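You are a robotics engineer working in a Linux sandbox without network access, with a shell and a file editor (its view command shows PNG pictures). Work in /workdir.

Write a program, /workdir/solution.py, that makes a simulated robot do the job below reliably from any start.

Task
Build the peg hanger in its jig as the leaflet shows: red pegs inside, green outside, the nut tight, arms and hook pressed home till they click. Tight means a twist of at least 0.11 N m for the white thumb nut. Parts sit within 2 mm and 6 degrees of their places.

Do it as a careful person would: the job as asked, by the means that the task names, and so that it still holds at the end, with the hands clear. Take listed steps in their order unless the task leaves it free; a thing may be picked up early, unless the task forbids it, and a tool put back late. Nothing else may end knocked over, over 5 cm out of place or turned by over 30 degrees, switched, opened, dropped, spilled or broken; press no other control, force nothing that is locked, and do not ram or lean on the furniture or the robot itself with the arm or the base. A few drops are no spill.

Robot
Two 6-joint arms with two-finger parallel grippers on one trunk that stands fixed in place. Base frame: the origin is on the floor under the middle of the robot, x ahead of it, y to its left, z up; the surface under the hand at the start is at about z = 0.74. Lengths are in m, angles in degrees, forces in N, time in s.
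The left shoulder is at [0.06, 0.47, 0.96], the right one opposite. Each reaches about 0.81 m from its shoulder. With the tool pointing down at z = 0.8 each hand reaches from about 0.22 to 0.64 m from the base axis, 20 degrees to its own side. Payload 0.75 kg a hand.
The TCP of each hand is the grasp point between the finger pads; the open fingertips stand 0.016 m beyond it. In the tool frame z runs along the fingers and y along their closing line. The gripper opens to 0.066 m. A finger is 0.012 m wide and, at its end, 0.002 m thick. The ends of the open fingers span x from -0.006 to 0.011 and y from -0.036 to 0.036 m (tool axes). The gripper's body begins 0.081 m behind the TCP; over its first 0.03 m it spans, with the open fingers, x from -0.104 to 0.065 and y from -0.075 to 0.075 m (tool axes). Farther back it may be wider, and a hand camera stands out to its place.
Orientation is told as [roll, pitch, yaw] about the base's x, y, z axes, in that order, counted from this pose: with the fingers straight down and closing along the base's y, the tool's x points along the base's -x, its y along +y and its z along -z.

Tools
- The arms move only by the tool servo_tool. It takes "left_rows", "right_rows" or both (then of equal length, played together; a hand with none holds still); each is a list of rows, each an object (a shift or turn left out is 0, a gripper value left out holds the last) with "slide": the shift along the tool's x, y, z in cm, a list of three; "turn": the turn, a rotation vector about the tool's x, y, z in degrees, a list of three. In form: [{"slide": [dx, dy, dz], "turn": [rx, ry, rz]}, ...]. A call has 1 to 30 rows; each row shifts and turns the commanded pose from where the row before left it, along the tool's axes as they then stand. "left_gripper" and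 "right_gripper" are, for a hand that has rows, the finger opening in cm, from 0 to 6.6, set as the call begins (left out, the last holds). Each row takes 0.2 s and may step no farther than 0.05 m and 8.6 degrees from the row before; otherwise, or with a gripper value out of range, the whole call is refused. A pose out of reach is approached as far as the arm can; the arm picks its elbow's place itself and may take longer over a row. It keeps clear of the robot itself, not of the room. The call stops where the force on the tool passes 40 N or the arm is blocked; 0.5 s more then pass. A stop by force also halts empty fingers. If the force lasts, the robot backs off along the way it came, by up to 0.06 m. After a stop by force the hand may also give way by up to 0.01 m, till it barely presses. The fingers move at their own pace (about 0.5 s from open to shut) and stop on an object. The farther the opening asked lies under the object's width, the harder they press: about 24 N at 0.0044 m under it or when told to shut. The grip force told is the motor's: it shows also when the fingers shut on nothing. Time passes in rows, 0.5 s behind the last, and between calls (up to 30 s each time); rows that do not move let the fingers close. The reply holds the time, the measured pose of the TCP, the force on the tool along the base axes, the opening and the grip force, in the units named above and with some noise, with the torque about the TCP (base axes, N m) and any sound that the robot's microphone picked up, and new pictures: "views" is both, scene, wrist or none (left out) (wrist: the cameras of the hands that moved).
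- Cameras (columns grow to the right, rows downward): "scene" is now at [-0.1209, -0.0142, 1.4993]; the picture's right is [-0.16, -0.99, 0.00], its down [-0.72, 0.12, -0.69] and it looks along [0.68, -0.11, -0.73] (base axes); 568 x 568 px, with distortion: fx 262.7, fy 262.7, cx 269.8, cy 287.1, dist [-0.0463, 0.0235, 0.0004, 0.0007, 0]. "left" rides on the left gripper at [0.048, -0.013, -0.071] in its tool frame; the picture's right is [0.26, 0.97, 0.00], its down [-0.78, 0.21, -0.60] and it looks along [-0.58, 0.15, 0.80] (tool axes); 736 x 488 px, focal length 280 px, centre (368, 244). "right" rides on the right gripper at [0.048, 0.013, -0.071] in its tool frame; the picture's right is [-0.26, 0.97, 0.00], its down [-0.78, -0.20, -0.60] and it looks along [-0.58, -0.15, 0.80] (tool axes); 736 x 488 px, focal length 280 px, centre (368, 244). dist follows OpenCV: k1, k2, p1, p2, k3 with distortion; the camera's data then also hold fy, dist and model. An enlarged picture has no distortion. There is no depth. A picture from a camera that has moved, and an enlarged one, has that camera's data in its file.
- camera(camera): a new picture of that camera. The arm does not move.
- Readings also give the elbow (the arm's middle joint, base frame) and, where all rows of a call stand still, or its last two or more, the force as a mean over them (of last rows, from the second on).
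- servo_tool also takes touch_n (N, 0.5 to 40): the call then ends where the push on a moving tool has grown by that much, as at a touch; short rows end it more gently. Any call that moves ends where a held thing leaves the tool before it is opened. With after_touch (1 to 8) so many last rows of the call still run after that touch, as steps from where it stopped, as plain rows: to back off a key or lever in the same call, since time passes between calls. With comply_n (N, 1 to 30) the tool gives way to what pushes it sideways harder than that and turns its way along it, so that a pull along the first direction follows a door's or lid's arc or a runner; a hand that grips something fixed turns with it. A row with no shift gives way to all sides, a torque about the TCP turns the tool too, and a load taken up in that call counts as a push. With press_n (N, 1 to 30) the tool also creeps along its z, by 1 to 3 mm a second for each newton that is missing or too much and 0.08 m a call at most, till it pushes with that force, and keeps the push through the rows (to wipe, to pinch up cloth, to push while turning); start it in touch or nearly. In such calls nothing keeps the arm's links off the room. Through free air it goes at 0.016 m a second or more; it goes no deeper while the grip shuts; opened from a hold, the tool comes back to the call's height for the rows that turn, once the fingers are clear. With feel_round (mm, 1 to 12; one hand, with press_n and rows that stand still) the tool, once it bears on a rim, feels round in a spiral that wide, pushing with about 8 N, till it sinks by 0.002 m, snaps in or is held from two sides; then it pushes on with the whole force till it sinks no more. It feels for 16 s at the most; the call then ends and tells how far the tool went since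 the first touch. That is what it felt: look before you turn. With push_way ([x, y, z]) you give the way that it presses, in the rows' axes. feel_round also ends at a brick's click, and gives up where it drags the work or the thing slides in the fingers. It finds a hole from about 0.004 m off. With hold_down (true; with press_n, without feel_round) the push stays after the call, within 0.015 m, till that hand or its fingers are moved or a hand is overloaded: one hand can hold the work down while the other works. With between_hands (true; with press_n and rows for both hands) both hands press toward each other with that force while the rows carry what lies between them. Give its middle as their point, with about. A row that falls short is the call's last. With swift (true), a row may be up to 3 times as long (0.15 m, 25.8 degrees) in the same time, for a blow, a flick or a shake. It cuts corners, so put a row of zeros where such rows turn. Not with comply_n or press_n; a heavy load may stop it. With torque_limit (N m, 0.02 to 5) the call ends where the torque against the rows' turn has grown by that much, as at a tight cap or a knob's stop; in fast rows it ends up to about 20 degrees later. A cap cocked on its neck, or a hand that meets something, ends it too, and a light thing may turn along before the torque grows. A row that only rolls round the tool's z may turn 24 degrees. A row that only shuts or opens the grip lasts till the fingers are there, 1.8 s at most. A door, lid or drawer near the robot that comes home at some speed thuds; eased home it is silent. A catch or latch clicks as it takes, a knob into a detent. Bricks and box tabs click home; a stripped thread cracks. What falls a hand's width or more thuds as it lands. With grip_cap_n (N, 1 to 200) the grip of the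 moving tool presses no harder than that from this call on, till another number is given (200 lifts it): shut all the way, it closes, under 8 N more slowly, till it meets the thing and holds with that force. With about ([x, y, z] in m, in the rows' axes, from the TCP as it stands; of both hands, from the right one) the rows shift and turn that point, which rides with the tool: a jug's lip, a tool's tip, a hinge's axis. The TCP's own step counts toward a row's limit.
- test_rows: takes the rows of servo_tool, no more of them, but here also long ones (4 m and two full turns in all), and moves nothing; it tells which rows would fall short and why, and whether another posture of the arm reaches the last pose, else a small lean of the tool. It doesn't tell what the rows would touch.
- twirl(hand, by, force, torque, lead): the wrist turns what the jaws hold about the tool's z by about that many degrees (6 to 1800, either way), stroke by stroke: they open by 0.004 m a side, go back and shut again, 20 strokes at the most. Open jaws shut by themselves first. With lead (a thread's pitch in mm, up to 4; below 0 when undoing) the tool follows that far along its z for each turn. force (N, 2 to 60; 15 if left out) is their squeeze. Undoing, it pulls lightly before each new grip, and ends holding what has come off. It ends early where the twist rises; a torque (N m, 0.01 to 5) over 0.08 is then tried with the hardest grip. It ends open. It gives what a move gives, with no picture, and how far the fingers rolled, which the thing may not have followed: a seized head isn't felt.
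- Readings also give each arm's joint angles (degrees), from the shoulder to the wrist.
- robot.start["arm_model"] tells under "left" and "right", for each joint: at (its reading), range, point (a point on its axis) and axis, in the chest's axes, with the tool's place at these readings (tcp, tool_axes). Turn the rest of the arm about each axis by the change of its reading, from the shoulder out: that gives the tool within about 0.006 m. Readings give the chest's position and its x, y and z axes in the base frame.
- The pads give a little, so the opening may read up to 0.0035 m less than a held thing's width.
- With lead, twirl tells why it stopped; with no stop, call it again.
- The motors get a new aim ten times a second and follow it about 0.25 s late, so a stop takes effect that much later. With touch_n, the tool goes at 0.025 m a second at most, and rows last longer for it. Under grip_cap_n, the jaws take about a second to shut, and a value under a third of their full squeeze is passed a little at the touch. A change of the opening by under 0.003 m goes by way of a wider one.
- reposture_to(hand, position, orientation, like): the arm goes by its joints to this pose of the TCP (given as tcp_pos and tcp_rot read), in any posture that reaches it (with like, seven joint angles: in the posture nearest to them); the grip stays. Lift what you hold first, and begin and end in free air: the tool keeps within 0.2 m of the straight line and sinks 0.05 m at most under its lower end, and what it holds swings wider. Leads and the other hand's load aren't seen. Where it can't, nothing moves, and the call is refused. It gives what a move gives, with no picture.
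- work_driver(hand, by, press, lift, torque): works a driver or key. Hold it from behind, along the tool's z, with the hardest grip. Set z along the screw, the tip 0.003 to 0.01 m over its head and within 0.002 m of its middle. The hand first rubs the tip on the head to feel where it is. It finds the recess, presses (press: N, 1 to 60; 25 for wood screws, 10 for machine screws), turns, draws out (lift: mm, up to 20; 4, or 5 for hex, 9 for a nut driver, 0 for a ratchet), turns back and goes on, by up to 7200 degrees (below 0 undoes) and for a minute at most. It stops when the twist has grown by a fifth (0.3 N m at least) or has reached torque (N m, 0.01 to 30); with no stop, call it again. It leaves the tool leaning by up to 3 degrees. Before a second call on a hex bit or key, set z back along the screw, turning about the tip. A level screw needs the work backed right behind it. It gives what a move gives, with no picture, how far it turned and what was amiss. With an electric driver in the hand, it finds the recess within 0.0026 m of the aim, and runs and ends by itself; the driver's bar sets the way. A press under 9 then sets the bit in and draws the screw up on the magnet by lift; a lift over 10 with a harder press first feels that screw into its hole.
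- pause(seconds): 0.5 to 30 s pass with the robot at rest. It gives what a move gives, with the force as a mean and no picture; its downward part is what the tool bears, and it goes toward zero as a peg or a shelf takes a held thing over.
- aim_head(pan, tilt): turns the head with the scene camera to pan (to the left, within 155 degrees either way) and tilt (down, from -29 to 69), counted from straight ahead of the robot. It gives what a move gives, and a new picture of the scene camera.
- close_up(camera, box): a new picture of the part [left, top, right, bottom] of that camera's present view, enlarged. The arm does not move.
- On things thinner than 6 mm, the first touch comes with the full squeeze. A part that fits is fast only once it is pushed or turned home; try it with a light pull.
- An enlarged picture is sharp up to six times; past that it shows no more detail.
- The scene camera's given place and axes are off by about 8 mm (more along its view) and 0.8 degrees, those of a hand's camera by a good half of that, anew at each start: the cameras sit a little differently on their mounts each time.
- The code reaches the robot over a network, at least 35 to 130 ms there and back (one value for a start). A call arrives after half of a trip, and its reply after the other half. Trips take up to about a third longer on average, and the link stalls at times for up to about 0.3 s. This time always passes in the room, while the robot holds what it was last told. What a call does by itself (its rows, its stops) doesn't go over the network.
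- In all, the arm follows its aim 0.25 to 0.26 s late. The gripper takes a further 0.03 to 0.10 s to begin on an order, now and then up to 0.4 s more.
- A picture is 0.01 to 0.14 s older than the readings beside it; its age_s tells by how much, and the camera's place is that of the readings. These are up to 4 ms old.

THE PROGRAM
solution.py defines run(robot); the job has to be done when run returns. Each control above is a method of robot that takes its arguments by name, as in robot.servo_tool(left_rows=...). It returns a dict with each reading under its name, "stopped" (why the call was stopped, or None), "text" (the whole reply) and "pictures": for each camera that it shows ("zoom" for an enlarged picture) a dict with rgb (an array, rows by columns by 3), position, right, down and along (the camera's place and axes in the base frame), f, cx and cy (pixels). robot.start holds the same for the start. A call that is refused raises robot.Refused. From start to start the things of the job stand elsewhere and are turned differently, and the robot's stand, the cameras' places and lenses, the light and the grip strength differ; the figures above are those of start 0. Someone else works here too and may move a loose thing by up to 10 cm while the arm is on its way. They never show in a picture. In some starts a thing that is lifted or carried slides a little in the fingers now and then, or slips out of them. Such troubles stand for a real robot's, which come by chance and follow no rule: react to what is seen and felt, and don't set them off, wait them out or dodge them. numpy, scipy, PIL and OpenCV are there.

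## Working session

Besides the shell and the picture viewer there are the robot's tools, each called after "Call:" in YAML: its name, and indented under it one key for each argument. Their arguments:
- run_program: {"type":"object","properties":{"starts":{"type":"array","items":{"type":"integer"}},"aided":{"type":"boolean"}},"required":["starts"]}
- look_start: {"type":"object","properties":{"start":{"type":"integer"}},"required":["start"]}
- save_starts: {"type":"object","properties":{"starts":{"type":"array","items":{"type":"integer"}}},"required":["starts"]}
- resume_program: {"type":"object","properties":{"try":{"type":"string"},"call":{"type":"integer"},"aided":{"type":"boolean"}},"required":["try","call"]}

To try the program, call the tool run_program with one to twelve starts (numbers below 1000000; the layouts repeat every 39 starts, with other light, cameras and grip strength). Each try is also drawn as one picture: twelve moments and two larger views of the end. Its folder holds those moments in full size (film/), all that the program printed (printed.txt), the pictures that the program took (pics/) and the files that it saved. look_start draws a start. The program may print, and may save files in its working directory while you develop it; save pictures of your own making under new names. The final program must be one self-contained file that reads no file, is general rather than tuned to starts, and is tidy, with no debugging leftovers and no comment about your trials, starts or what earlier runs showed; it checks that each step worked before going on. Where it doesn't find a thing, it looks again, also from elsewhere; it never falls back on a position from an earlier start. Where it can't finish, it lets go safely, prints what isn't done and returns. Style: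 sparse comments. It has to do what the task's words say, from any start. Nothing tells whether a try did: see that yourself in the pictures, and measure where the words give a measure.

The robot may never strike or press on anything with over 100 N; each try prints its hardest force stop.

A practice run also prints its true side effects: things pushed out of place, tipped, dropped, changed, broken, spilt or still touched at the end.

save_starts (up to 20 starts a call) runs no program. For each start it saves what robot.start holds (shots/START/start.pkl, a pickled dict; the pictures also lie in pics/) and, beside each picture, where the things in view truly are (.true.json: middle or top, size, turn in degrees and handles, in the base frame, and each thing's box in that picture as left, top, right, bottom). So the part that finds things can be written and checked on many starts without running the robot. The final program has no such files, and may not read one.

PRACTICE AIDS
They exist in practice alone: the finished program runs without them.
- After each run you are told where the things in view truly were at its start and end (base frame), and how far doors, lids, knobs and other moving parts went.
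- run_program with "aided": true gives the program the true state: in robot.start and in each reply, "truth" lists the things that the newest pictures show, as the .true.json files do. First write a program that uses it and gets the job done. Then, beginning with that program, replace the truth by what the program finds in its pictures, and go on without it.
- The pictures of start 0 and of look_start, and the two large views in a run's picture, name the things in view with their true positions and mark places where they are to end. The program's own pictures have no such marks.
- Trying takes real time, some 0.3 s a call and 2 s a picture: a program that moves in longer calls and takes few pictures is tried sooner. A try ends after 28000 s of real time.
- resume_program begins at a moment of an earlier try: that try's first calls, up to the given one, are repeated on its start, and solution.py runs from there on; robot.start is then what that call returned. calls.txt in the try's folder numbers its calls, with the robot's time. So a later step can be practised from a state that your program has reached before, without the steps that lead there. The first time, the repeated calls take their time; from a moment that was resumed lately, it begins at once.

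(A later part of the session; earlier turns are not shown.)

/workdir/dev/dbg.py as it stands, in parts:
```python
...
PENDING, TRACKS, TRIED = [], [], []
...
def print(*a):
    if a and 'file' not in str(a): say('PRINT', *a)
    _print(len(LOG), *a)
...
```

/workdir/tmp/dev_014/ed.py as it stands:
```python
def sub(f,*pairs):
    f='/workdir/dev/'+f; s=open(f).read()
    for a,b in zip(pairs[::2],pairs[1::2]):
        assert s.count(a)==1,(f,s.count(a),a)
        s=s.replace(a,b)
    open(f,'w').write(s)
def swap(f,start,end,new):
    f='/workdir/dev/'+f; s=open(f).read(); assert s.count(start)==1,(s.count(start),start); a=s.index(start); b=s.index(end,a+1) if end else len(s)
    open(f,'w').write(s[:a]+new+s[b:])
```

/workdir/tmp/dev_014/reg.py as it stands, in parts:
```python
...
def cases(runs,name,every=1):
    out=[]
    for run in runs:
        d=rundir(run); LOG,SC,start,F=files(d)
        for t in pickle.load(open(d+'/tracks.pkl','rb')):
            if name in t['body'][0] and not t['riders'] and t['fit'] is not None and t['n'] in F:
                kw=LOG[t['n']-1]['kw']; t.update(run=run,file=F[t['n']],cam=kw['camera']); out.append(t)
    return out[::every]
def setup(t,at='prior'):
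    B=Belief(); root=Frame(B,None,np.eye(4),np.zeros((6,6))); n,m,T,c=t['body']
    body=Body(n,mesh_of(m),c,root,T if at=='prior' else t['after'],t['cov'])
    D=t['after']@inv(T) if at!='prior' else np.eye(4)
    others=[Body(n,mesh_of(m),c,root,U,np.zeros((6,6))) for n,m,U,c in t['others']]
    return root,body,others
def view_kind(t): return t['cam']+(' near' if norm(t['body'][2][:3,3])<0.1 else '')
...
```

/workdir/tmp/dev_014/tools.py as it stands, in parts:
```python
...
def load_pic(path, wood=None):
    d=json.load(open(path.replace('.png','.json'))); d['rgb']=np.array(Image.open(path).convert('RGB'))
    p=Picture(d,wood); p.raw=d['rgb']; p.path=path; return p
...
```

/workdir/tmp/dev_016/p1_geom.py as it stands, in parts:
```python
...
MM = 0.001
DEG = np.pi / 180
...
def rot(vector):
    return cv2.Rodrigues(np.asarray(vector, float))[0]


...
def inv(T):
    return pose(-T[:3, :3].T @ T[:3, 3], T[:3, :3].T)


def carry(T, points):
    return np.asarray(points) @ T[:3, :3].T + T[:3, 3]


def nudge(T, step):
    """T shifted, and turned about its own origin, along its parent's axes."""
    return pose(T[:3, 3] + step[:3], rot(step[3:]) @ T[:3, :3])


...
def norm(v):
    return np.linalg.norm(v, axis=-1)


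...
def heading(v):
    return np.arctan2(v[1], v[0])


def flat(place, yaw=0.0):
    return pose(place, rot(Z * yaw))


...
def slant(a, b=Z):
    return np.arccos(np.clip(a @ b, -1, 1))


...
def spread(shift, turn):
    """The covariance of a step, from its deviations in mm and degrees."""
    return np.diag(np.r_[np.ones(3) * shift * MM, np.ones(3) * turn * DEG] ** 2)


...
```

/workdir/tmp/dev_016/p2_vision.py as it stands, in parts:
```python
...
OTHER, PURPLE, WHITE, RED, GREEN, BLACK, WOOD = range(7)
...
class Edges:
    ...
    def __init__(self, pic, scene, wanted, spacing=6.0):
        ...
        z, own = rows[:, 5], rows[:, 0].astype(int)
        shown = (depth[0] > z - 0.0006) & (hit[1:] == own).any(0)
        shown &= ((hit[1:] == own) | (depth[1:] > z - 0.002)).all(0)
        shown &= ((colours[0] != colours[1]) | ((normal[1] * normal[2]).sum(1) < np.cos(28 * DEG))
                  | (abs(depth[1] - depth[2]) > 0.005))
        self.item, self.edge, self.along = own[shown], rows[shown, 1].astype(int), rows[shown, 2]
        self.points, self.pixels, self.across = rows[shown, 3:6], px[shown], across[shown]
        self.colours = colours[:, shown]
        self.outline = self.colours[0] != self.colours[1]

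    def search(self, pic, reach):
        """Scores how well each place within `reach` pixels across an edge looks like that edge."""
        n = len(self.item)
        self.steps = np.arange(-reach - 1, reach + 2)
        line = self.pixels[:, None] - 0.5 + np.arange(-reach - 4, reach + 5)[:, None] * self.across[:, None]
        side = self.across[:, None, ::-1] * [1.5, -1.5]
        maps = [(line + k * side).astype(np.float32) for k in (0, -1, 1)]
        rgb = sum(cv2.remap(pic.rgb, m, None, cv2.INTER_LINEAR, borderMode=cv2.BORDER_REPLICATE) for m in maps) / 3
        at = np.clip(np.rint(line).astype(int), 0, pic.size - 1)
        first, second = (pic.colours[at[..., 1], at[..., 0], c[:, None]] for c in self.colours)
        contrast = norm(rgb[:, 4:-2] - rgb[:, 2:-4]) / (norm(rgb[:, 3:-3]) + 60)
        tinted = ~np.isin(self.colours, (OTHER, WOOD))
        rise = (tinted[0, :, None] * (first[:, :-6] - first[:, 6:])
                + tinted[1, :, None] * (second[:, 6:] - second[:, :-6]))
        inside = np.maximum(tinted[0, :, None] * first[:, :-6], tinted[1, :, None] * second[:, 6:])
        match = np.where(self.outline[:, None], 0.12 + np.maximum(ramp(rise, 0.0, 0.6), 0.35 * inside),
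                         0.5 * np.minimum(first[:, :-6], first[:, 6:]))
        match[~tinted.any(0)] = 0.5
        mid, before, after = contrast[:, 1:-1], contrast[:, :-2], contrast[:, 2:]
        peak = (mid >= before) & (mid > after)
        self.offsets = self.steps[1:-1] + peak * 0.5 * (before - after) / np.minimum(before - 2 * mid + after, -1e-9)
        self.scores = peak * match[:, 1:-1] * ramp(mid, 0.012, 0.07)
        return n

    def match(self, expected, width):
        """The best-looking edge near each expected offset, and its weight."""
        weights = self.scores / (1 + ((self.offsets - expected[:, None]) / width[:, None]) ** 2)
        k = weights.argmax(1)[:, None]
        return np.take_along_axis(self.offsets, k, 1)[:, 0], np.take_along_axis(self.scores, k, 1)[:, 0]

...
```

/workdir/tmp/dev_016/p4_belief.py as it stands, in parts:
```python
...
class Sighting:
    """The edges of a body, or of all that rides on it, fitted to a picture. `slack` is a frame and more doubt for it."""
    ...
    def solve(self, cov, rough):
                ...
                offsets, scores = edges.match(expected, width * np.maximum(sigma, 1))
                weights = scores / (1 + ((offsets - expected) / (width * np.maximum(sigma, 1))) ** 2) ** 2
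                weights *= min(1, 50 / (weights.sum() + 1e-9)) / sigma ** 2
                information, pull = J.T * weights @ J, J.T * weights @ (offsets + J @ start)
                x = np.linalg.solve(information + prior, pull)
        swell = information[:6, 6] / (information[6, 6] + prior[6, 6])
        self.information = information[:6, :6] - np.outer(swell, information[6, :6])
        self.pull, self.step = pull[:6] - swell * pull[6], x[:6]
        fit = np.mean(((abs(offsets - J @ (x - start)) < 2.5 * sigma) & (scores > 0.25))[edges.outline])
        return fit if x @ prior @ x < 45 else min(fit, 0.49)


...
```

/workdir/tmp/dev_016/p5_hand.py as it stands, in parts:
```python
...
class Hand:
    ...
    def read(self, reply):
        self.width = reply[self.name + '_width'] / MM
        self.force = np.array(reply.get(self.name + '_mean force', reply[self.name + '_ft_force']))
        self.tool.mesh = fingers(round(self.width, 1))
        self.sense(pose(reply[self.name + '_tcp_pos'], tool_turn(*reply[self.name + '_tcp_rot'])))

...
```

View /workdir/tmp/a.png

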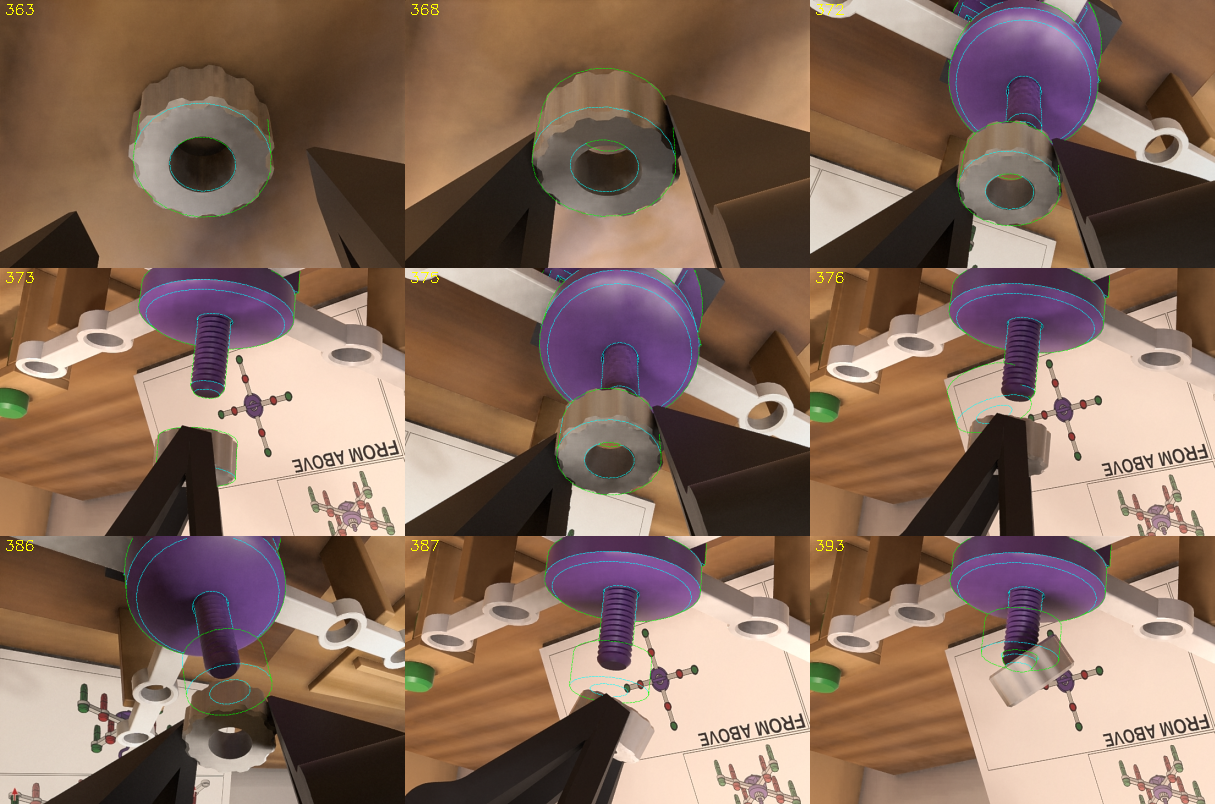

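```bash
cd /workdir; python3 - <<'E'
import re,glob
for f in sorted(glob.glob('runs/01[67]*/trace.txt')):
    for l in open(f):
        m=re.search(r'see (\w+) (.*?) ([\d.]+|None) \[(.*?)\] mm \[(.*?)\] deg TRIED \[(.*)\]',l)
        if m and m[3]!='None':
            t=[float(x) if x.strip()!='None' else 0 for x in m[6].split(',')]
            if abs(t[0]-float(m[3]))>0.011: print(f.split('/')[1][:3],f.split('/')[1][9:],l[:5],m[1],m[2],m[3],[round(float(x)) for x in m[4].split()],[round(float(x)) for x in m[5].split()],t)
E
```

```text
016 12  347  right thumb nut 0.86 [0, -1, 0] [2, 1, -2] [0.61, 0.59, 0.86]
016 12  778  right arm 0.91 [0, 2, -1] [-13, -1, 0] [0.66, 0.63, 0.91]
016 12  779  left arm 0.97 [0, -1, 0] [-11, -4, -6] [0.68, 0.61, 0.97]
016 12  781  right arm 0.91 [0, 1, 0] [-13, 0, 0] [0.64, 0.65, 0.91]
016 12  782  left arm 0.96 [-1, 0, 0] [-10, -4, -5] [0.69, 0.73, 0.96]
016 12  787  right arm 0.92 [-1, 2, 0] [-12, 0, 0] [0.65, 0.67, 0.92]
016 12  788  left arm 0.94 [-1, -1, 1] [-10, -4, -6] [0.49, 0.49, 0.94]
016 12  796  right arm 0.69 [0, 3, -4] [-2, 2, 1] [0.52, 0.52, 0.69]
016 4  155  left arm 0.94 [1, 0, 0] [0, 0, 0] [0.79, 0.94]
016 4  197  right arm 0.96 [0, -1, 2] [-3, -2, -3] [0.62, 0.78, 0.96]
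016 4  374  right thumb nut 0.71 [0, 0, 0] [2, 0, 2] [0.51, 0.54, 0.71]
016 4  635  left red peg 0.99 [0, -1, 0] [1, 6, 1] [0.49, 0.99]
016 4  772  right arm 0.94 [0, 2, -1] [-12, 2, 1] [0.65, 0.65, 0.94]
016 4  773  left arm 0.93 [-1, -2, 1] [-10, -4, -6] [0.77, 0.75, 0.93]
016 4  775  right arm 0.94 [0, 1, -1] [-12, 2, 2] [0.65, 0.68, 0.94]
016 4  776  left arm 0.89 [0, -2, 1] [-10, -4, -6] [0.76, 0.71, 0.89]
016 4  778  right arm 0.93 [0, 1, 0] [-13, 2, 2] [0.63, 0.64, 0.93]
016 4  779  left arm 0.93 [-1, -1, 1] [-11, -4, -6] [0.49, 0.49, 0.93]
016 4  787  right arm 0.79 [0, 2, 0] [-15, 1, 2] [0.52, 0.55, 0.79]
016 4  788  left arm 0.9 [-1, 0, 1] [-10, -4, -6] [0.58, 0.58, 0.9]
016 7  343  right thumb nut 0.82 [0, -1, 0] [0, -2, -4] [0.6, 0.61, 0.82]
016 7  367  right thumb nut 0.64 [2, 0, 5] [-4, 5, 4] [0.51, 0.52, 0.64]
016 7  794  right arm 0.84 [0, 0, 1] [0, 0, 0] [0.64, 0.84]
016 7  797  right arm 0.9 [0, 1, 0] [-12, 0, 0] [0.7, 0.69, 0.9]
016 7  798  left arm 0.98 [-1, -1, 0] [-10, -5, -7] [0.74, 0.72, 0.98]
016 7  800  right arm 0.89 [-1, 1, -1] [-13, -1, 0] [0.66, 0.67, 0.89]
016 7  801  left arm 0.94 [0, -2, 0] [-10, -5, -8] [0.49, 0.49, 0.94]
017 0  349  right thumb nut 0.89 [1, -1, 1] [2, 0, 3] [0.56, 0.56, 0.89]Traceback (most recent call last):
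  File "<stdin>", line 6, in <module>
ValueError: could not convert string to float: ' np.float64(0.0)'
```

```bash
cd /workdir; awk '$1>=276 && $1<=356' runs/017_start15/trace.txt | cut -c1-170 | grep -v "see .* \(arm\|hub\|peg\|rack\|jig\|board\|nut\|hook\)" | grep -v "CKPT\|REVIEW\|WITHDRAW" | sed 's/ \+/ /g' | awk '$1<=304 || $1>=338' | head -70
```

```text
 276 left move at [507.7 240.6 788. ] err [-1.2 -1. -0.4] mm [ 0. 0. -0.2] deg w 65.8 F [ 0.7 -0.6 2. ] Tz -0.06 
 277 see left cover disc 0.91 [ 0. -0.2 0.1] mm [ 0.1 0.1 -0. ] deg 
 278 left move at [509.5 239.9 768.3] err [ 0.7 -1.8 -0. ] mm [-0.2 -0.3 -0.3] deg w 65.8 F [0.1 1.2 1.2] Tz 0.03 
 279 left trim at [508.8 241.8 767.3] w 65.8 F [0.8 0.3 0.4] Tz 0.04 asked [-0.7 1.9 0. ]
 279 left settle True at [508.8 241.8 767.3] err [ 0. 0.1 -1. ] mm [ 0. -0.1 0.2] deg w 65.8 F [0.8 0.3 0.4] Tz 0.04 
 280 left grip at [508.9 242.2 767. ] w 56.6 F [-0.1 -0.3 1.8] Tz -0.01 
 281 left move at [507.3 243.2 789.8] err [-1.7 1. -2.2] mm [0.1 0.3 0.2] deg w 56.6 F [ 1.5 -0.7 -3.4] Tz -0.06 
 282 see left cover disc 0.94 [-0.1 0. -0.1] mm [ 0.1 0.4 -0.3] deg 
 282 >> LAY left 
 284 !! servo_tool ['stopped in row 7 (left hand): the held thing left the tool; the commanded pose is now the measured one'] stopped in row 7 (left hand): the held th
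 284 PRINT the cover disc slipped out; trying again
 285 left move at [328.1 32. 853.5] err [-1.6 0.8 -2.6] mm [0.3 0.3 0.3] deg w 0.0 F [ 0.3 1.2 -2.6] Tz 0.01 
 286 left move at [ 338.2 498. 1008.9] err [-1.8 -0.3 -1.1] mm [ 0. -0.2 0. ] deg w 0.0 F [4.4 0.1 1.2] Tz 0.03 
 288 >> FIT cover disc 
 288 >> FIND cover disc 
 291 see scene cover disc 0.97 [ 4.6 9.7 -5.7] mm [ 0.1 -1. -2.1] deg TRIED [0.33, 0.97]
 291 PLAN cover disc right at [320.8 28. 762.4] lean 12 yaw -27
 291 >> PICK cover disc right 
 293 right move at [317.2 31.8 831.7] err [-3.8 3.6 0.5] mm [ 0.2 -0.1 0.6] deg w 65.9 F [-3.1 -8.6 0.1] Tz -0.04 
 294 see right cover disc 0.23 [0. 0. 0.] mm [0. 0. 0.] deg TRIED [0.23, 0.24, 0.53]
 294 PRINT the cover disc is not where it was; trying again
 295 right move at [315.3 29.3 904.9] err [-1.4 -2.1 -2. ] mm [-0. 0.3 0.7] deg w 65.9 F [-0.4 0.7 -1.5] Tz 0.03 
 297 right move at [ 340.1 -500.3 1009.3] err [ 0.1 -2.2 -0.7] mm [-0.5 -0.1 0.1] deg w 65.9 F [4. 0.3 1.2] Tz 0.05 
 299 >> FIT cover disc 
 299 >> FIND cover disc 
 300 see scene cover disc 0.93 [-0.1 0.2 1.3] mm [ 0.1 -0. -0.1] deg 
 300 PLAN cover disc right at [321.5 28.1 761.4] lean 12 yaw -27
 300 >> PICK cover disc right 
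 302 right move at [319.5 27.1 831.5] err [-2.2 -1.1 1.3] mm [-0. 0.2 0.2] deg w 65.9 F [-2.9 -8.1 0.8] Tz -0.07 
 303 see right cover disc 0.24 [0. 0. 0.] mm [0. 0. 0.] deg TRIED [0.24, 0.24, 0.52]
 303 PRINT the cover disc is not where it was; trying again
 304 right move at [318.8 26.7 905.5] err [-0.4 -0.2 -1.2] mm [0.2 0.1 0.4] deg w 65.9 F [-0.4 0.8 -3.1] Tz 0.04 
 338 right move at [327.1 31.5 827. ] err [ 3.9 3.1 -0.7] mm [0.2 0.1 0.3] deg w 65.9 F [-3.3 -8.8 0.7] Tz -0.04 
 339 see right cover disc 0.23 [0. 0. 0.] mm [0. 0. 0.] deg TRIED [0.23, 0.28, 0.54]
 339 PRINT the cover disc is not where it was; trying again
 340 right move at [327.1 29.6 900.8] err [ 0.3 -1.6 -1.1] mm [-0.7 0.1 0.2] deg w 65.9 F [ 0.1 0.5 -2.1] Tz 0.05 
 342 right move at [ 335.7 -499.8 1012.7] err [-4.3 -1.7 2.7] mm [-0.7 -0.3 -0.1] deg w 65.9 F [4.1 0.7 1.4] Tz 0.05 
 344 >> FIT cover disc 
 344 >> FIND cover disc 
 345 see scene cover disc 0.96 [-0. 0.1 0.5] mm [ 0. -0. 0.] deg 
 345 PLAN cover disc right at [323.2 28.4 758.5] lean 12 yaw -28
 345 >> PICK cover disc right 
 347 right move at [320.1 28.9 828.1] err [-3.3 0.5 0.8] mm [0.2 0.4 0.2] deg w 65.9 F [-3.1 -8.3 0.9] Tz -0.08 
 348 see right cover disc 0.64 [ 6.5 -6.4 13.2] mm [ 2. -1.1 -1.3] deg TRIED [0.22, 0.3, 0.64]
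 349 right move at [333.5 28.9 785.7] err [ 1.7 -0.9 0.1] mm [-0. 0.2 -0.4] deg w 65.9 F [-3.3 -7.9 1. ] Tz 0.07 
 350 see right cover disc 0.94 [ 1.4 -1.6 3.5] mm [-1.6 1. 1.3] deg 
 351 right move at [333.6 28.5 762.5] err [ 1. -1.1 -0.3] mm [ 0.3 0.2 -0.2] deg w 65.9 F [0.6 1.5 1.1] Tz -0.01 
 351 right settle True at [333.6 28.5 762.5] err [ 0.9 -1.1 -0.3] mm [ 0.3 0.2 -0.2] deg w 65.9 F [0.6 1.5 1.1] Tz -0.01 
 352 right grip at [333.4 28.5 762.1] w 54.2 F [ 0. -0.1 3.8] Tz -0.02 
 353 right move at [332.8 26.5 782.7] err [-0.5 -2. -4.4] mm [-0.7 0.3 0.2] deg w 54.2 F [-0.3 0.8 -2.9] Tz 0.05 
 354 see right cover disc 0.89 [ 0.2 -0.9 1.7] mm [-0.6 0.1 0.3] deg 
 354 >> ENTER right 
 355 right move at [ 554.8 -151.4 914.3] err [-0.8 0.2 -3.7] mm [ 0.3 0.2 -0.5] deg w 54.2 F [6.5 4.7 0.5] Tz 0.08 
 356 left move at [421.4 13. 945.2] err [-2.3 0.3 -0.9] mm [-0. -0. -0.4] deg w 65.8 F [-4.1 4.3 -0.1] Tz -0.07 
```

```bash
cd /workdir; awk '$1>=776 && $1<=798' runs/016_start12/trace.txt | cut -c1-150 | sed 's/ \+/ /g' | grep "see\|REL\|>>"; cd dev; python3 view.py 016/12 2 0.8 778 779 781 782
```

```text
 778 see right arm 0.91 [ 0.1 1.9 -0.9] mm [-12.6 -0.6 0. ] deg TRIED [0.66, 0.63, 0.91]
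 778 see right green peg 0.92 [-0.1 -1. 1. ] mm [-0.2 -0.7 -0.6] deg 
 779 see left arm 0.97 [-0.4 -1.2 0.5] mm [-11.4 -4.2 -6.4] deg TRIED [0.68, 0.61, 0.97]
 779 see left green peg 0.99 [ 0.7 -0.8 0.3] mm [-0.1 1.4 -0.8] deg 
 781 see right arm 0.91 [-0.5 0.8 0.1] mm [-12.6 0. 0. ] deg TRIED [0.64, 0.65, 0.91]
 781 see right green peg 0.93 [-0. -0.1 0.3] mm [-0.3 -0.1 0.1] deg 
 782 see left arm 0.96 [-0.6 -0.4 0.5] mm [-10.1 -3.9 -5.4] deg TRIED [0.69, 0.73, 0.96]
 782 see left green peg 0.94 [ 0.4 0.1 -0.2] mm [-0.3 1. -0.7] deg 
 786 REL green peg tip [ 0.8 -0.8 54. ] turn [ 0. 0.1 -0.1]
 787 see right arm 0.92 [-0.9 1.5 -0.4] mm [-12.5 -0.1 -0.2] deg TRIED [0.65, 0.67, 0.92]
 787 see right green peg 0.98 [-0. -0.1 0.1] mm [ 0.2 -0.3 0.2] deg 
 788 see left arm 0.94 [-1.2 -1.1 0.9] mm [-10. -4. -5.8] deg TRIED [0.49, 0.49, 0.94]
 788 see left green peg 0.97 [-0.1 -0.2 -0. ] mm [ 0. 0.6 -0.4] deg 
 788 REL green peg tip [ 1.5 0.1 53.6] turn [ 0.4 -0.1 0.1]
 788 >> LOWER right 
 789 REL green peg tip [ 0.2 -0.8 46.6] turn [-0.1 0.1 -0.1]
 790 REL green peg tip [ 0.2 -0.4 34.8] turn [-0.2 0.2 -0. ]
 791 REL green peg tip [-0.1 -0.5 24.4] turn [-0.2 0.3 -0. ]
 792 REL green peg tip [-0.1 -0.6 13.6] turn [-0.2 0.2 0. ]
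 793 REL green peg tip [-0.6 -0.6 3.4] turn [-0.3 0.3 -0.1]
 796 see right arm 0.69 [-0.5 3.2 -3.7] mm [-1.9 1.8 0.9] deg TRIED [0.52, 0.52, 0.69]
 796 see right green peg 0.83 [ 0.4 -3.6 5. ] mm [-0.4 -2.6 -0.6] deg 
 797 see left arm 0.97 [-0.2 -4.4 0.8] mm [-1.8 -0.8 -0.7] deg 
 797 see left green peg 0.97 [0.3 2.4 0.5] mm [-0.6 0.7 -0.6] deg 
 797 REL green peg tip [-0.1 0. -0.9] turn [-0.9 0.3 0.2]
 798 >> FIT hook 
 798 >> FIND hook 
```

View /workdir/tmp/a.png

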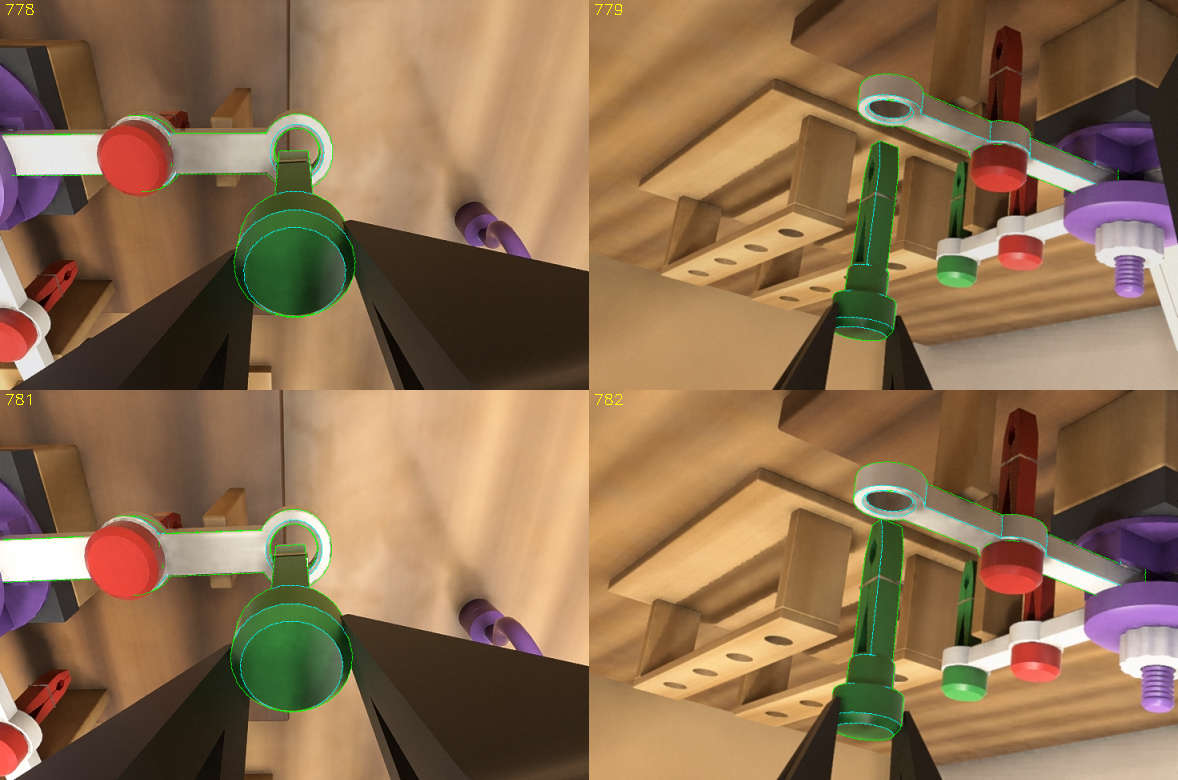

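```bash
cd /workdir/dev; cat reg.py tools.py; cd ..; python3 - <<'E'
import re,glob,collections
C=collections.Counter()
for f in sorted(glob.glob('runs/017*/trace.txt')):
    for l in open(f):
        l=l.replace('np.float64(0.0)','0')
        m=re.search(r'see (\w+) (.*?) ([\d.]+|None) \[(.*?)\] mm \[(.*?)\] deg TRIED \[(.*)\]',l)
        if m and m[3]!='None':
            t=[float(x) if x.strip()!='None' else 0 for x in m[6].split(',')]
            if abs(t[0]-float(m[3]))>0.011:
                C[m[1],m[2]]+=1
                if m[2] not in('arm',) or int(l[:5])<740: print(f.split('/')[1][9:],l[:5].strip(),m[1],m[2],[round(float(x)) for x in m[4].split()],[round(float(x)) for x in m[5].split()],t)
print(C)
E
```

```text
# offline regression of tracks: reg.py RUN[,RUN] name-filter
import sys,os
exec(open('/workdir/dev/view.py').read().split("if __name__")[0]); exec(open('/workdir/dev/p4_belief.py').read())
def mesh_of(m): return globals()[m] if isinstance(m,str) else fingers(m[1] or 66)
def cases(runs,name,every=1):
    out=[]
    for run in runs:
        d=rundir(run); LOG,SC,start,F=files(d)
        for t in pickle.load(open(d+'/tracks.pkl','rb')):
            if name in t['body'][0] and not t['riders'] and t['fit'] is not None and t['n'] in F:
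                kw=LOG[t['n']-1]['kw']; t.update(run=run,file=F[t['n']],cam=kw['camera']); out.append(t)
    return out[::every]
def setup(t,at='prior'):
    B=Belief(); root=Frame(B,None,np.eye(4),np.zeros((6,6))); n,m,T,c=t['body']
    body=Body(n,mesh_of(m),c,root,T if at=='prior' else t['after'],t['cov'])
    D=t['after']@inv(T) if at!='prior' else np.eye(4)
    others=[Body(n,mesh_of(m),c,root,U,np.zeros((6,6))) for n,m,U,c in t['others']]
    return root,body,others
def view_kind(t): return t['cam']+(' near' if norm(t['body'][2][:3,3])<0.1 else '')
if __name__=='__main__':
    res={}
    for t in cases(sys.argv[1].split(','),sys.argv[2],int(sys.argv[3]) if len(sys.argv)>3 else 1):
        p=load_pic(t['file'],t['wood']); root,body,others=setup(t); s=Sighting(p,root,body,others)
        res.setdefault((t['body'][0],view_kind(t)),[]).append((t['fit'],s.fit or 0,t['run'],t['n']))
    for k,v in sorted(res.items()):
        a=np.array([x[:2] for x in v]); print(k,len(v),'old',np.percentile(a[:,0],[10,50]),'new',np.percentile(a[:,1],[10,50]),'low:',' '.join('%s:%d(%.2f)'%(x[2],x[3],x[1]) for x in sorted(v,key=lambda x:x[1])[:4] if x[1]<0.6))
import json, pickle, glob
from PIL import Image
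def load_pic(path, wood=None):
    d=json.load(open(path.replace('.png','.json'))); d['rgb']=np.array(Image.open(path).convert('RGB'))
    p=Picture(d,wood); p.raw=d['rgb']; p.path=path; return p
def overlay(pic, scene, wanted=None, scale=1, spacing=3):
    E=Edges(pic,scene,range(len(scene)) if wanted is None else wanted,spacing/scale)
    im=cv2.resize(pic.raw,None,fx=scale,fy=scale,interpolation=cv2.INTER_CUBIC)
    for p,o in zip(E.pixels,E.outline):
        x,y=(p*scale).astype(int); im[y,x]=(0,255,0) if o else (0,255,255)
    return im
def save(ims, cols=2, name='a'):
    h=max(i.shape[0] for i in ims); w=max(i.shape[1] for i in ims)
    W=np.zeros((h*((len(ims)+cols-1)//cols),w*cols,3),np.uint8)
    for k,i in enumerate(ims): W[k//cols*h:k//cols*h+i.shape[0],k%cols*w:k%cols*w+i.shape[1]]=i
    Image.fromarray(W).save('/workdir/tmp/%s.png'%name)
def classview(pic):
    pal=np.array([[0,0,0],[200,0,255],[255,255,255],[255,0,0],[0,255,0],[0,0,160],[0,0,0]],np.float32)
    return np.clip(pic.colours@pal,0,255).astype(np.uint8)
def shift_to_mask(pic, scene, colours, reach=0.2):
    s=4; L=paint(pic,scene,s); col=np.array([c for _,_,c in scene]+[0])[L]
    R=int(reach*pic.f/s); tot=0
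    for c in colours:
        m=cv2.resize(pic.colours[...,c],L.shape[::-1],interpolation=cv2.INTER_AREA)-0.4
        m=m*(1-cv2.resize(pic.colours[...,BLACK],L.shape[::-1],interpolation=cv2.INTER_AREA))
        tot=tot+cv2.matchTemplate(np.pad(m,R),(col==c).astype(np.float32),cv2.TM_CCORR)
    y,x=np.unravel_index(tot.argmax(),tot.shape)
    return np.array([x-R,y-R])*s
np.set_printoptions(precision=2,suppress=True,linewidth=200)
0 349 right thumb nut [1, -1, 1] [2, 0, 3] [0.56, 0.56, 0.89]
10 363 right thumb nut [0, 0, 2] [1, 2, 0] [0.55, 0.55, 0.78]
10 376 left thumb nut [-10, -15, 7] [-6, -10, -19] [0.49, 0.24, 0.64]
10 401 scene hub [0, 0, 0] [9, -1, 1] [0.56, 0.56, 0.72]
10 401 scene cover disc [0, -1, -3] [-7, 1, -1] [0.76, 0.49, 0.96]
10 401 scene arm [0, 2, 1] [-9, 0, -1] [0.35, 0.5, 0.8]
10 401 scene arm [0, 0, 0] [-8, 2, -1] [0.75, 0.74, 1.0]
10 401 scene arm [0, 0, 1] [-9, 1, -2] [0.72, 0.72, 0.97]
10 401 scene arm [0, -3, 0] [-8, 1, -2] [0.24, 0.49, 0.95]
11 152 right arm [0, 0, -2] [0, 0, 0] [0.61, 0.59, 0.73]
11 185 scene arm [5, 16, -7] [-2, 1, 1] [0.65, 0.95]
11 187 left arm [1, 0, 16] [0, 1, 1] [0.64, 0.49, 0.83]
11 380 right thumb nut [0, 0, 0] [3, 1, 1] [0.69, 0.72, 0.82]
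11 634 right arm [0, 1, 1] [-12, 0, 0] [0.49, 0.49, 0.89]
11 635 left arm [-2, 0, 1] [-11, -4, -6] [0.71, 0.7, 0.97]
11 637 right arm [0, 1, 1] [-13, 1, 1] [0.49, 0.49, 0.85]
11 638 left arm [-1, 1, 1] [-11, -4, -6] [0.75, 0.74, 0.96]
11 642 right arm [0, 1, 0] [-14, 0, 0] [0.49, 0.49, 0.86]
11 643 left arm [-1, 0, 1] [-11, -4, -7] [0.49, 0.49, 0.93]
11 651 right arm [-1, 2, 2] [-14, -1, 2] [0.55, 0.47, 0.83]
11 651 right red peg [0, 2, 1] [3, 0, 2] [0.49, 0.95]
11 652 left arm [-2, 1, 2] [-11, -4, -8] [0.49, 0.49, 0.96]
13 340 left thumb nut [1, -1, 0] [1, 3, 4] [0.7, 0.71, 0.85]
13 358 scene hub [0, 0, 1] [0, 0, 0] [0.76, 0.81, 0.92]
13 539 right arm [1, 0, 0] [-4, 4, 8] [0.48, 0.5, 0.68]
13 540 left arm [-1, 0, 0] [-6, -4, -8] [0.62, 0.67, 0.81]
13 677 right green peg [0, 0, 0] [0, 3, -1] [0.78, 0.76, 0.93]
13 680 right green peg [0, 0, 0] [0, 1, 0] [0.74, 0.76, 0.91]
14 88 right arm [0, 2, -3] [13, -2, -2] [0.51, 0.74, 0.74]
14 91 right arm [0, -1, 2] [0, 0, 1] [0.71, 0.72, 0.86]
14 253 left arm [3, 1, 1] [0, -2, 1] [0.65, 0.81]
14 260 right arm [0, 2, -2] [5, -1, 0] [0.49, 0.78, 0.84]
14 261 left arm [3, 1, 1] [0, -2, 1] [0.78, 0.94]
14 312 right cover disc [-1, -4, -1] [1, -1, 3] [0.1, 0.97]
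15 291 scene cover disc [5, 10, -6] [0, -1, -2] [0.33, 0.97]
15 348 right cover disc [6, -6, 13] [2, -1, -1] [0.22, 0.3, 0.64]
15 394 right thumb nut [-1, 0, 1] [1, 0, -5] [0.6, 0.57, 0.76]
15 643 right arm [0, 2, -1] [-8, 4, 4] [0.79, 0.8, 0.94]
15 644 left arm [-1, -1, 1] [-7, -4, -7] [0.76, 0.82, 0.95]
15 651 right arm [0, 2, -1] [-8, 4, 3] [0.8, 0.63, 0.93]
15 652 left arm [0, -2, 1] [-6, -4, -7] [0.7, 0.74, 0.9]
15 660 right arm [0, 2, 0] [-7, 4, 4] [0.61, 0.53, 0.88]
15 683 right arm [2, 0, 3] [-4, 5, 13] [0.59, 0.54, 0.74]
15 684 left arm [-3, 0, 0] [-10, -6, -10] [0.61, 0.63, 0.99]
15 708 left green peg [-1, 0, 1] [-4, 22, -11] [0.79, 0.87, 0.97]
15 725 right arm [0, 0, 2] [-3, 1, 0] [0.75, 0.74, 0.92]
15 752 left green peg [0, 0, 2] [-2, 21, -10] [0.58, 0.49, 0.91]
2 196 left arm [-5, -3, 0] [0, -2, -1] [0.61, 0.56, 0.78]
2 202 right arm [3, -3, -2] [2, 3, 0] [0.28, 0.96]
2 203 left hub [-6, -1, -1] [0, 2, -1] [0.17, 0.98]
2 208 right arm [4, -3, -2] [1, -2, 3] [0.53, 0.98]
2 208 right arm [-3, 3, 2] [0, 2, -3] [0.49, 0.99]
2 549 right red peg [-1, 0, 0] [-1, 2, 1] [0.79, 0.77, 0.98]
2 597 left red peg [0, 0, 0] [2, 4, 2] [0.49, 0.96]
2 626 right arm [-3, 2, 3] [0, 1, 0] [0.41, 0.86]
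3 160 right arm [0, 0, 3] [-13, 2, 1] [0.77, 0.76, 0.91]
3 161 left arm [-2, 2, 1] [-10, -5, -9] [0.47, 0.48, 0.89]
3 343 right thumb nut [0, -1, 2] [0, -2, -2] [0.67, 0.66, 0.82]
5 148 right arm [0, 0, 2] [2, -2, -2] [0.71, 0.89]
5 149 left arm [-4, 2, 2] [0, -1, -1] [0.58, 0.66, 0.76]
5 305 right cover disc [-1, -3, -2] [1, 0, 1] [0.16, 0.96]
5 351 right thumb nut [-1, 0, 1] [-4, -2, -2] [0.61, 0.59, 0.74]
5 613 right arm [1, 1, 0] [-10, 4, 3] [0.49, 0.49, 0.88]
5 614 left arm [0, 0, 1] [-9, -4, -7] [0.66, 0.7, 1.0]
5 619 right arm [0, 1, 0] [-11, 5, 3] [0.49, 0.49, 0.9]
5 620 left arm [0, 0, 1] [-9, -4, -7] [0.65, 0.7, 0.95]
5 679 left green peg [0, 0, 1] [-2, 18, -9] [0.77, 0.49, 0.98]
5 762 left green peg [0, 0, 0] [-2, 16, -7] [0.68, 0.49, 0.94]
6 141 right arm [0, 0, 3] [-1, 0, 0] [0.75, 0.92]
6 196 right hub [-1, -2, 5] [-1, 2, 0] [0.4, 0.55, 0.65]
6 349 right thumb nut [0, 0, 1] [1, -2, -1] [0.65, 0.64, 0.77]
6 571 left arm [-1, 0, 0] [0, -2, 1] [0.49, 0.89]
6 594 right arm [0, 0, 0] [0, 0, 0] [0.49, 0.84]
6 597 right arm [0, 0, 1] [-10, 5, 4] [0.49, 0.49, 0.86]
6 598 left arm [0, 0, 0] [-10, -4, -6] [0.7, 0.7, 0.96]
6 603 right arm [0, 0, 1] [-10, 7, 5] [0.49, 0.46, 0.81]
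6 604 left arm [-1, 1, 0] [-11, -4, -4] [0.49, 0.64, 0.93]
6 724 right arm [0, 2, -1] [-12, 2, 1] [0.74, 0.74, 0.89]
6 725 left arm [-1, -2, 0] [-10, -4, -7] [0.72, 0.68, 0.95]
6 727 right arm [-1, 1, -1] [-13, 2, 2] [0.74, 0.73, 0.9]
6 728 left arm [0, -1, 0] [-10, -4, -7] [0.68, 0.71, 0.98]
6 733 right arm [-1, 2, -1] [-14, 2, 2] [0.72, 0.74, 0.88]
6 734 left arm [-1, -2, 0] [-10, -5, -7] [0.49, 0.53, 0.98]
8 224 left arm [1, -1, 3] [-2, 0, 1] [0.65, 0.77, 0.79]
9 239 right arm [0, 0, 2] [-2, -3, -3] [0.79, 0.82, 0.93]
9 245 right arm [-2, 1, 7] [-1, -3, -3] [0.64, 0.73, 0.76]
9 248 right arm [1, 3, -2] [11, 0, 0] [0.33, 0.64, 0.67]
9 249 left arm [4, 12, 0] [-3, -2, 0] [0.06, 0.21, 0.86]
9 358 left thumb nut [-1, 1, -2] [0, 0, 0] [0.79, 0.94]
Counter({('right', 'arm'): 44, ('left', 'arm'): 35, ('right', 'thumb nut'): 7, ('scene', 'arm'): 5, ('left', 'green peg'): 4, ('left', 'thumb nut'): 3, ('right', 'cover disc'): 3, ('scene', 'hub'): 2, ('scene', 'cover disc'): 2, ('right', 'red peg'): 2, ('right', 'green peg'): 2, ('left', 'hub'): 1, ('left', 'red peg'): 1, ('right', 'hub'): 1})
```

```bash
cd /workdir/dev; cp p2_vision.py /workdir/tmp/p2_old.py; cat > reg2.py <<'E'
# reg2.py RUNS name every : free fits (with slack) of seated/lying white parts against where they must be
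exec(open('/workdir/dev/reg.py').read().split("if __name__")[0])
if os.environ.get('OLD'): exec(open('/workdir/tmp/p2_old.py').read()); exec(open('/workdir/tmp/dev_016/p4_belief.py').read())
res={}
for t in cases(sys.argv[1].split(','),sys.argv[2],int(sys.argv[3])):
    n,m,T,c=t['body']; O={o[0]:o[2] for o in t['others']}; H=inv(O['hub'])@T
    if n=='arm' and abs(H[2,3])<0.004 and abs(norm(H[:2,3])-0.02)<0.004:
        yaw=round(heading(H[:3,0])/(np.pi/2))*np.pi/2; true=O['hub']@flat(rot(Z*yaw)@X*0.02,yaw); kind='seated'
    else:
        G=inv(O['table'])@t['after']
        if n!='arm' and G[2,3]<0.012 and G[0,3]<0.45: true=O['table']@flat((*G[:2,3],0)); kind='table'
        elif n!='arm' and norm(H[:2,3])<0.003 and H[2,3]<0.033 and H[2,3]>0.015: true=O['hub']@flat((0,0,H[2,3])); kind='stud'
        else: true=t['after']; kind='other'
    p=load_pic(t['file'],t['wood']); t['body']=(n,m,true,c); t['cov']=spread(1.5,1.0); root,body,others=setup(t)
    s0=Sighting(p,root,body,others); s=Sighting(p,root,body,others,slack=(body,spread(2,4)))
    if s.fit is None or s0.fit is None: continue
    d=inv(true)@nudge(s.T,s.step)
    res.setdefault((kind,view_kind(t)),[]).append((s0.fit,s.fit,slant(d[:3,2])/DEG,norm(carry(d,body.mesh.middle)-body.mesh.middle)/MM,t['run'],t['n']))
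for k,v in sorted(res.items()):
    a=np.array([x[:4] for x in v]); print(k,len(v),'fit',np.percentile(a[:,0],[3,15,50]),'tilt',np.percentile(a[:,2],[50,85,97]).round(1),'shift',np.percentile(a[:,3],[50,85,97]).round(1),' '.join('%s:%d'%x[4:] for x in sorted(v,key=lambda x:x[0])[:3]))
E
python3 - <<'E'
from ed import *
sub('p2_vision.py', """        self.outline = self.colours[0] != self.colours[1]
""", """        self.outline = self.colours[0] != self.colours[1]
        self.shaded = (self.colours == WHITE) & (normal[1:, shown] @ pic.told[2, :3] < 0.5)
        self.telling = self.outline | (self.shaded[0] != self.shaded[1])
""", """        match[~tinted.any(0)] = 0.5
""", """        match[~tinted.any(0)] = 0.5
        lit = np.where(self.shaded[0, :, None], second[:, 6:], first[:, :-6])
        crease = self.telling & ~self.outline
        match[crease] = 0.12 + 0.7 * lit[crease]
        match[self.shaded.any(0)] = np.maximum(match, 0.45 * (~crease)[:, None])[self.shaded.any(0)]
""")
sub('p4_belief.py', "(scores > 0.25))[edges.outline])", "(scores > 0.25))[edges.telling])")
E
R=017/0,017/6,017/10,017/11,017/14,016/12,016/7,017/9; (OLD=1 python3 reg2.py $R arm 6 > /tmp/o1; OLD=1 python3 reg2.py $R nut 2 >> /tmp/o1) & (python3 reg2.py $R arm 6 >/tmp/o2; python3 reg2.py $R nut 2 >> /tmp/o2); wait; cat /tmp/o1; echo; cat /tmp/o2
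```

```text
Traceback (most recent call last):
Traceback (most recent call last):
  File "/workdir/dev/reg2.py", line 2, in <module>
    exec(open('/workdir/dev/reg.py').read().split("if __name__")[0])
    ~~~~^^^^^^^^^^^^^^^^^^^^^^^^^^^^^^^^^^^^^^^^^^^^^^^^^^^^^^^^^^^^
  File "/workdir/dev/reg2.py", line 2, in <module>
    exec(open('/workdir/dev/reg.py').read().split("if __name__")[0])
    ~~~~^^^^^^^^^^^^^^^^^^^^^^^^^^^^^^^^^^^^^^^^^^^^^^^^^^^^^^^^^^^^
  File "<string>", line 3
    exec(open('/workdir/dev/view.py').read().split("
                                                   ^
SyntaxError: unterminated string literal (detected at line 3)
  File "<string>", line 3
    exec(open('/workdir/dev/view.py').read().split("
                                                   ^
SyntaxError: unterminated string literal (detected at line 3)
Traceback (most recent call last):
Traceback (most recent call last):
  File "/workdir/dev/reg2.py", line 2, in <module>
    exec(open('/workdir/dev/reg.py').read().split("if __name__")[0])
    ~~~~^^^^^^^^^^^^^^^^^^^^^^^^^^^^^^^^^^^^^^^^^^^^^^^^^^^^^^^^^^^^
  File "<string>", line 3
    exec(open('/workdir/dev/view.py').read().split("
                                                   ^
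SyntaxError: unterminated string literal (detected at line 3)
  File "/workdir/dev/reg2.py", line 2, in <module>
    exec(open('/workdir/dev/reg.py').read().split("if __name__")[0])
    ~~~~^^^^^^^^^^^^^^^^^^^^^^^^^^^^^^^^^^^^^^^^^^^^^^^^^^^^^^^^^^^^
  File "<string>", line 3
    exec(open('/workdir/dev/view.py').read().split("
                                                   ^
SyntaxError: unterminated string literal (detected at line 3)
```

```bash
cd /workdir/dev; sed -i '2s/split("if __name__")/split("\\nif __name__")/' reg2.py; cat > r2.sh <<'E'
R=017/0,017/6,017/10,017/11,017/14,016/12,016/7,017/9
export OMP_NUM_THREADS=1
python3 reg2.py $R arm 6 >/tmp/o1 & python3 reg2.py $R nut 2 > /tmp/o2; wait; cat /tmp/o1 /tmp/o2
E
OLD=1 bash r2.sh; echo; bash r2.sh
```

```text
Traceback (most recent call last):
  File "/workdir/dev/reg2.py", line 6, in <module>
    n,m,T,c=t['body']; O={o[0]:o[2] for o in t['others']}; H=inv(O['hub'])@T
                                                                 ~^^^^^^^
KeyError: 'hub'
Traceback (most recent call last):
  File "/workdir/dev/reg2.py", line 6, in <module>
    n,m,T,c=t['body']; O={o[0]:o[2] for o in t['others']}; H=inv(O['hub'])@T
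                                                                 ~^^^^^^^
KeyError: 'hub'
Traceback (most recent call last):
  File "/workdir/dev/reg2.py", line 6, in <module>
    n,m,T,c=t['body']; O={o[0]:o[2] for o in t['others']}; H=inv(O['hub'])@T
                                                                 ~^^^^^^^
KeyError: 'hub'
Traceback (most recent call last):
  File "/workdir/dev/reg2.py", line 6, in <module>
    n,m,T,c=t['body']; O={o[0]:o[2] for o in t['others']}; H=inv(O['hub'])@T
                                                                 ~^^^^^^^
KeyError: 'hub'
```

```bash
cd /workdir/dev; sed -i "s/for o in t\['others'\]}; H=/for o in t['others']}\n    if 'hub' not in O: continue\n    H=/" reg2.py; OLD=1 bash r2.sh; echo; bash r2.sh
```

```text
('other', 'left') 34 fit [0.66 0.79 0.93] tilt [0.7 2.7 6.8] shift [ 1.   3.6 12.1] 017/14:97 017/9:101 016/12:144
('other', 'left near') 12 fit [0.7  0.79 0.92] tilt [0.2 0.8 2.3] shift [0.2 0.5 1.1] 017/10:224 017/0:227 017/0:178
('other', 'right') 10 fit [0.74 0.78 0.93] tilt [0.4 4.5 6.4] shift [0.5 0.9 1.2] 017/9:241 017/10:128 016/7:239
('other', 'right near') 22 fit [0.64 0.76 0.87] tilt [0.3 1.3 3.4] shift [0.4 1.2 3.3] 016/12:154 017/10:149 017/14:192
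('other', 'scene') 12 fit [0.9  0.92 0.94] tilt [0.5 1.1 1.9] shift [1.3 1.9 2. ] 017/6:241 017/10:176 016/12:110
('seated', 'left') 54 fit [0.69 0.79 0.94] tilt [2.  3.8 6.4] shift [ 1.3  5.  11.6] 017/11:235 017/9:150 017/14:144
('seated', 'right') 55 fit [0.53 0.74 0.93] tilt [ 1.4  5.8 12. ] shift [1.3 2.3 7.9] 017/11:637 016/7:794 017/0:525
('seated', 'right near') 11 fit [0.77 0.8  0.96] tilt [1.6 3.2 7.3] shift [0.9 2.7 4.7] 017/14:268 017/14:140 017/0:151
('seated', 'scene') 5 fit [0.9  0.9  0.92] tilt [1.  1.2 1.2] shift [1.7 2.  2.5] 016/12:669 017/10:315 017/11:181
('other', 'left') 30 fit [0.68 0.7  0.87] tilt [2.3 4.3 5.6] shift [0.7 2.3 3.4] 016/7:328 017/10:351 017/11:368
('other', 'left near') 3 fit [0.59 0.61 0.65] tilt [2.2 3.  3.3] shift [1.  1.2 1.2] 016/7:335 017/9:339 017/14:342
('other', 'right') 5 fit [0.2  0.45 0.68] tilt [1.3 2.2 2.4] shift [1.1 2.4 3.5] 017/10:386 017/0:362 017/10:408
('other', 'right near') 11 fit [0.67 0.69 0.75] tilt [1.2 1.9 4.1] shift [0.4 1.5 2.1] 017/6:355 017/11:384 016/12:358
('other', 'scene') 7 fit [0.96 0.98 0.98] tilt [0.9 2.8 2.8] shift [0.8 1.1 1.3] 017/9:329 016/7:324 016/12:321
('stud', 'left') 63 fit [0.89 0.95 0.98] tilt [3.  3.5 3.9] shift [0.9 1.8 3. ] 017/11:407 017/11:503 017/9:382
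('stud', 'right') 33 fit [0.88 0.95 0.98] tilt [2.2 4.6 5.3] shift [0.8 1.9 4.1] 017/10:392 016/12:820 017/14:807
('stud', 'right near') 5 fit [0.93 0.93 0.93] tilt [2.8 5.2 5.2] shift [0.5 1.2 1.2] 017/14:469 016/7:505 017/14:454
('stud', 'scene') 2 fit [0.47 0.47 0.48] tilt [12.6 16.5 17.8] shift [10.8 14.1 15.2] 017/10:398 017/10:401
('table', 'right') 9 fit [0.66 0.71 0.8 ] tilt [2.3 3.7 3.7] shift [1.1 1.5 1.7] 017/14:354 017/9:348 016/7:369
('table', 'scene') 4 fit [0.07 0.35 0.87] tilt [1.9 3.  3.2] shift [1.3 3.3 4.5] 017/10:403 016/7:364 017/14:350

('other', 'left') 34 fit [0.65 0.79 0.91] tilt [1.  2.6 7.2] shift [ 1.2  3.4 13.5] 017/11:90 017/9:101 017/14:97
('other', 'left near') 12 fit [0.83 0.85 0.91] tilt [0.2 1.3 2.8] shift [0.2 0.6 1. ] 017/0:227 017/9:125 017/0:178
('other', 'right') 10 fit [0.8  0.87 0.94] tilt [0.4 4.5 6.2] shift [0.4 0.6 1. ] 017/9:241 017/14:240 017/10:128
('other', 'right near') 22 fit [0.74 0.82 0.89] tilt [0.3 1.6 4.1] shift [0.4 1.2 3.8] 016/12:93 017/10:149 016/12:154
('other', 'scene') 12 fit [0.84 0.9  0.95] tilt [0.9 1.6 2.2] shift [0.8 1.4 1.8] 017/6:163 017/10:75 017/11:129
('seated', 'left') 54 fit [0.75 0.83 0.91] tilt [2.1 3.9 5.6] shift [ 1.3  7.  10.8] 017/11:235 017/14:144 017/11:144
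('seated', 'right') 55 fit [0.49 0.82 0.95] tilt [ 1.5  6.3 12.5] shift [1.1 1.9 5.2] 017/11:778 017/11:637 017/11:762
('seated', 'right near') 11 fit [0.83 0.84 0.93] tilt [2.2 3.3 7.2] shift [0.9 2.8 4.5] 017/9:265 017/0:151 017/14:268
('seated', 'scene') 5 fit [0.85 0.86 0.92] tilt [1.8 2.1 2.2] shift [1.2 1.8 2.1] 017/10:315 016/12:669 017/11:181
('other', 'left') 30 fit [0.75 0.78 0.83] tilt [2.4 4.4 5.8] shift [0.7 1.8 3.3] 016/12:370 016/12:366 017/0:341
('other', 'left near') 3 fit [0.69 0.69 0.7 ] tilt [2.3 3.  3.3] shift [0.8 1.1 1.3] 016/7:335 017/14:342 017/9:339
('other', 'right') 5 fit [0.2  0.46 0.71] tilt [1.4 1.8 1.9] shift [0.5 2.6 4.5] 017/10:386 017/10:408 017/0:362
('other', 'right near') 11 fit [0.74 0.74 0.78] tilt [1.3 2.2 3.8] shift [0.6 1.2 1.4] 017/11:384 017/6:355 017/9:354
('other', 'scene') 7 fit [0.87 0.94 0.98] tilt [1.4 2.7 3.3] shift [0.6 1.8 2. ] 016/7:324 017/9:329 017/6:328
('stud', 'left') 63 fit [0.83 0.88 0.94] tilt [3.1 3.5 3.9] shift [1.  1.8 2.8] 017/11:407 017/9:382 017/9:821
('stud', 'right') 33 fit [0.8  0.89 0.94] tilt [3.1 4.8 5.9] shift [0.7 1.8 4.4] 017/10:392 016/12:820 017/14:478
('stud', 'right near') 5 fit [0.84 0.85 0.92] tilt [3.9 5.2 5.4] shift [0.5 1.2 1.2] 017/14:469 017/14:454 016/7:505
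('stud', 'scene') 2 fit [0.29 0.31 0.38] tilt [ 8.3 10.9 11.7] shift [10.4 14.  15.3] 017/10:401 017/10:398
('table', 'right') 9 fit [0.75 0.77 0.8 ] tilt [1.8 3.1 3.5] shift [0.8 1.3 1.4] 017/10:363 017/9:348 016/7:343
('table', 'scene') 4 fit [0.08 0.42 0.93] tilt [1.1 1.9 2.2] shift [0.9 2.9 4.3] 017/10:403 017/10:359 017/14:350
```

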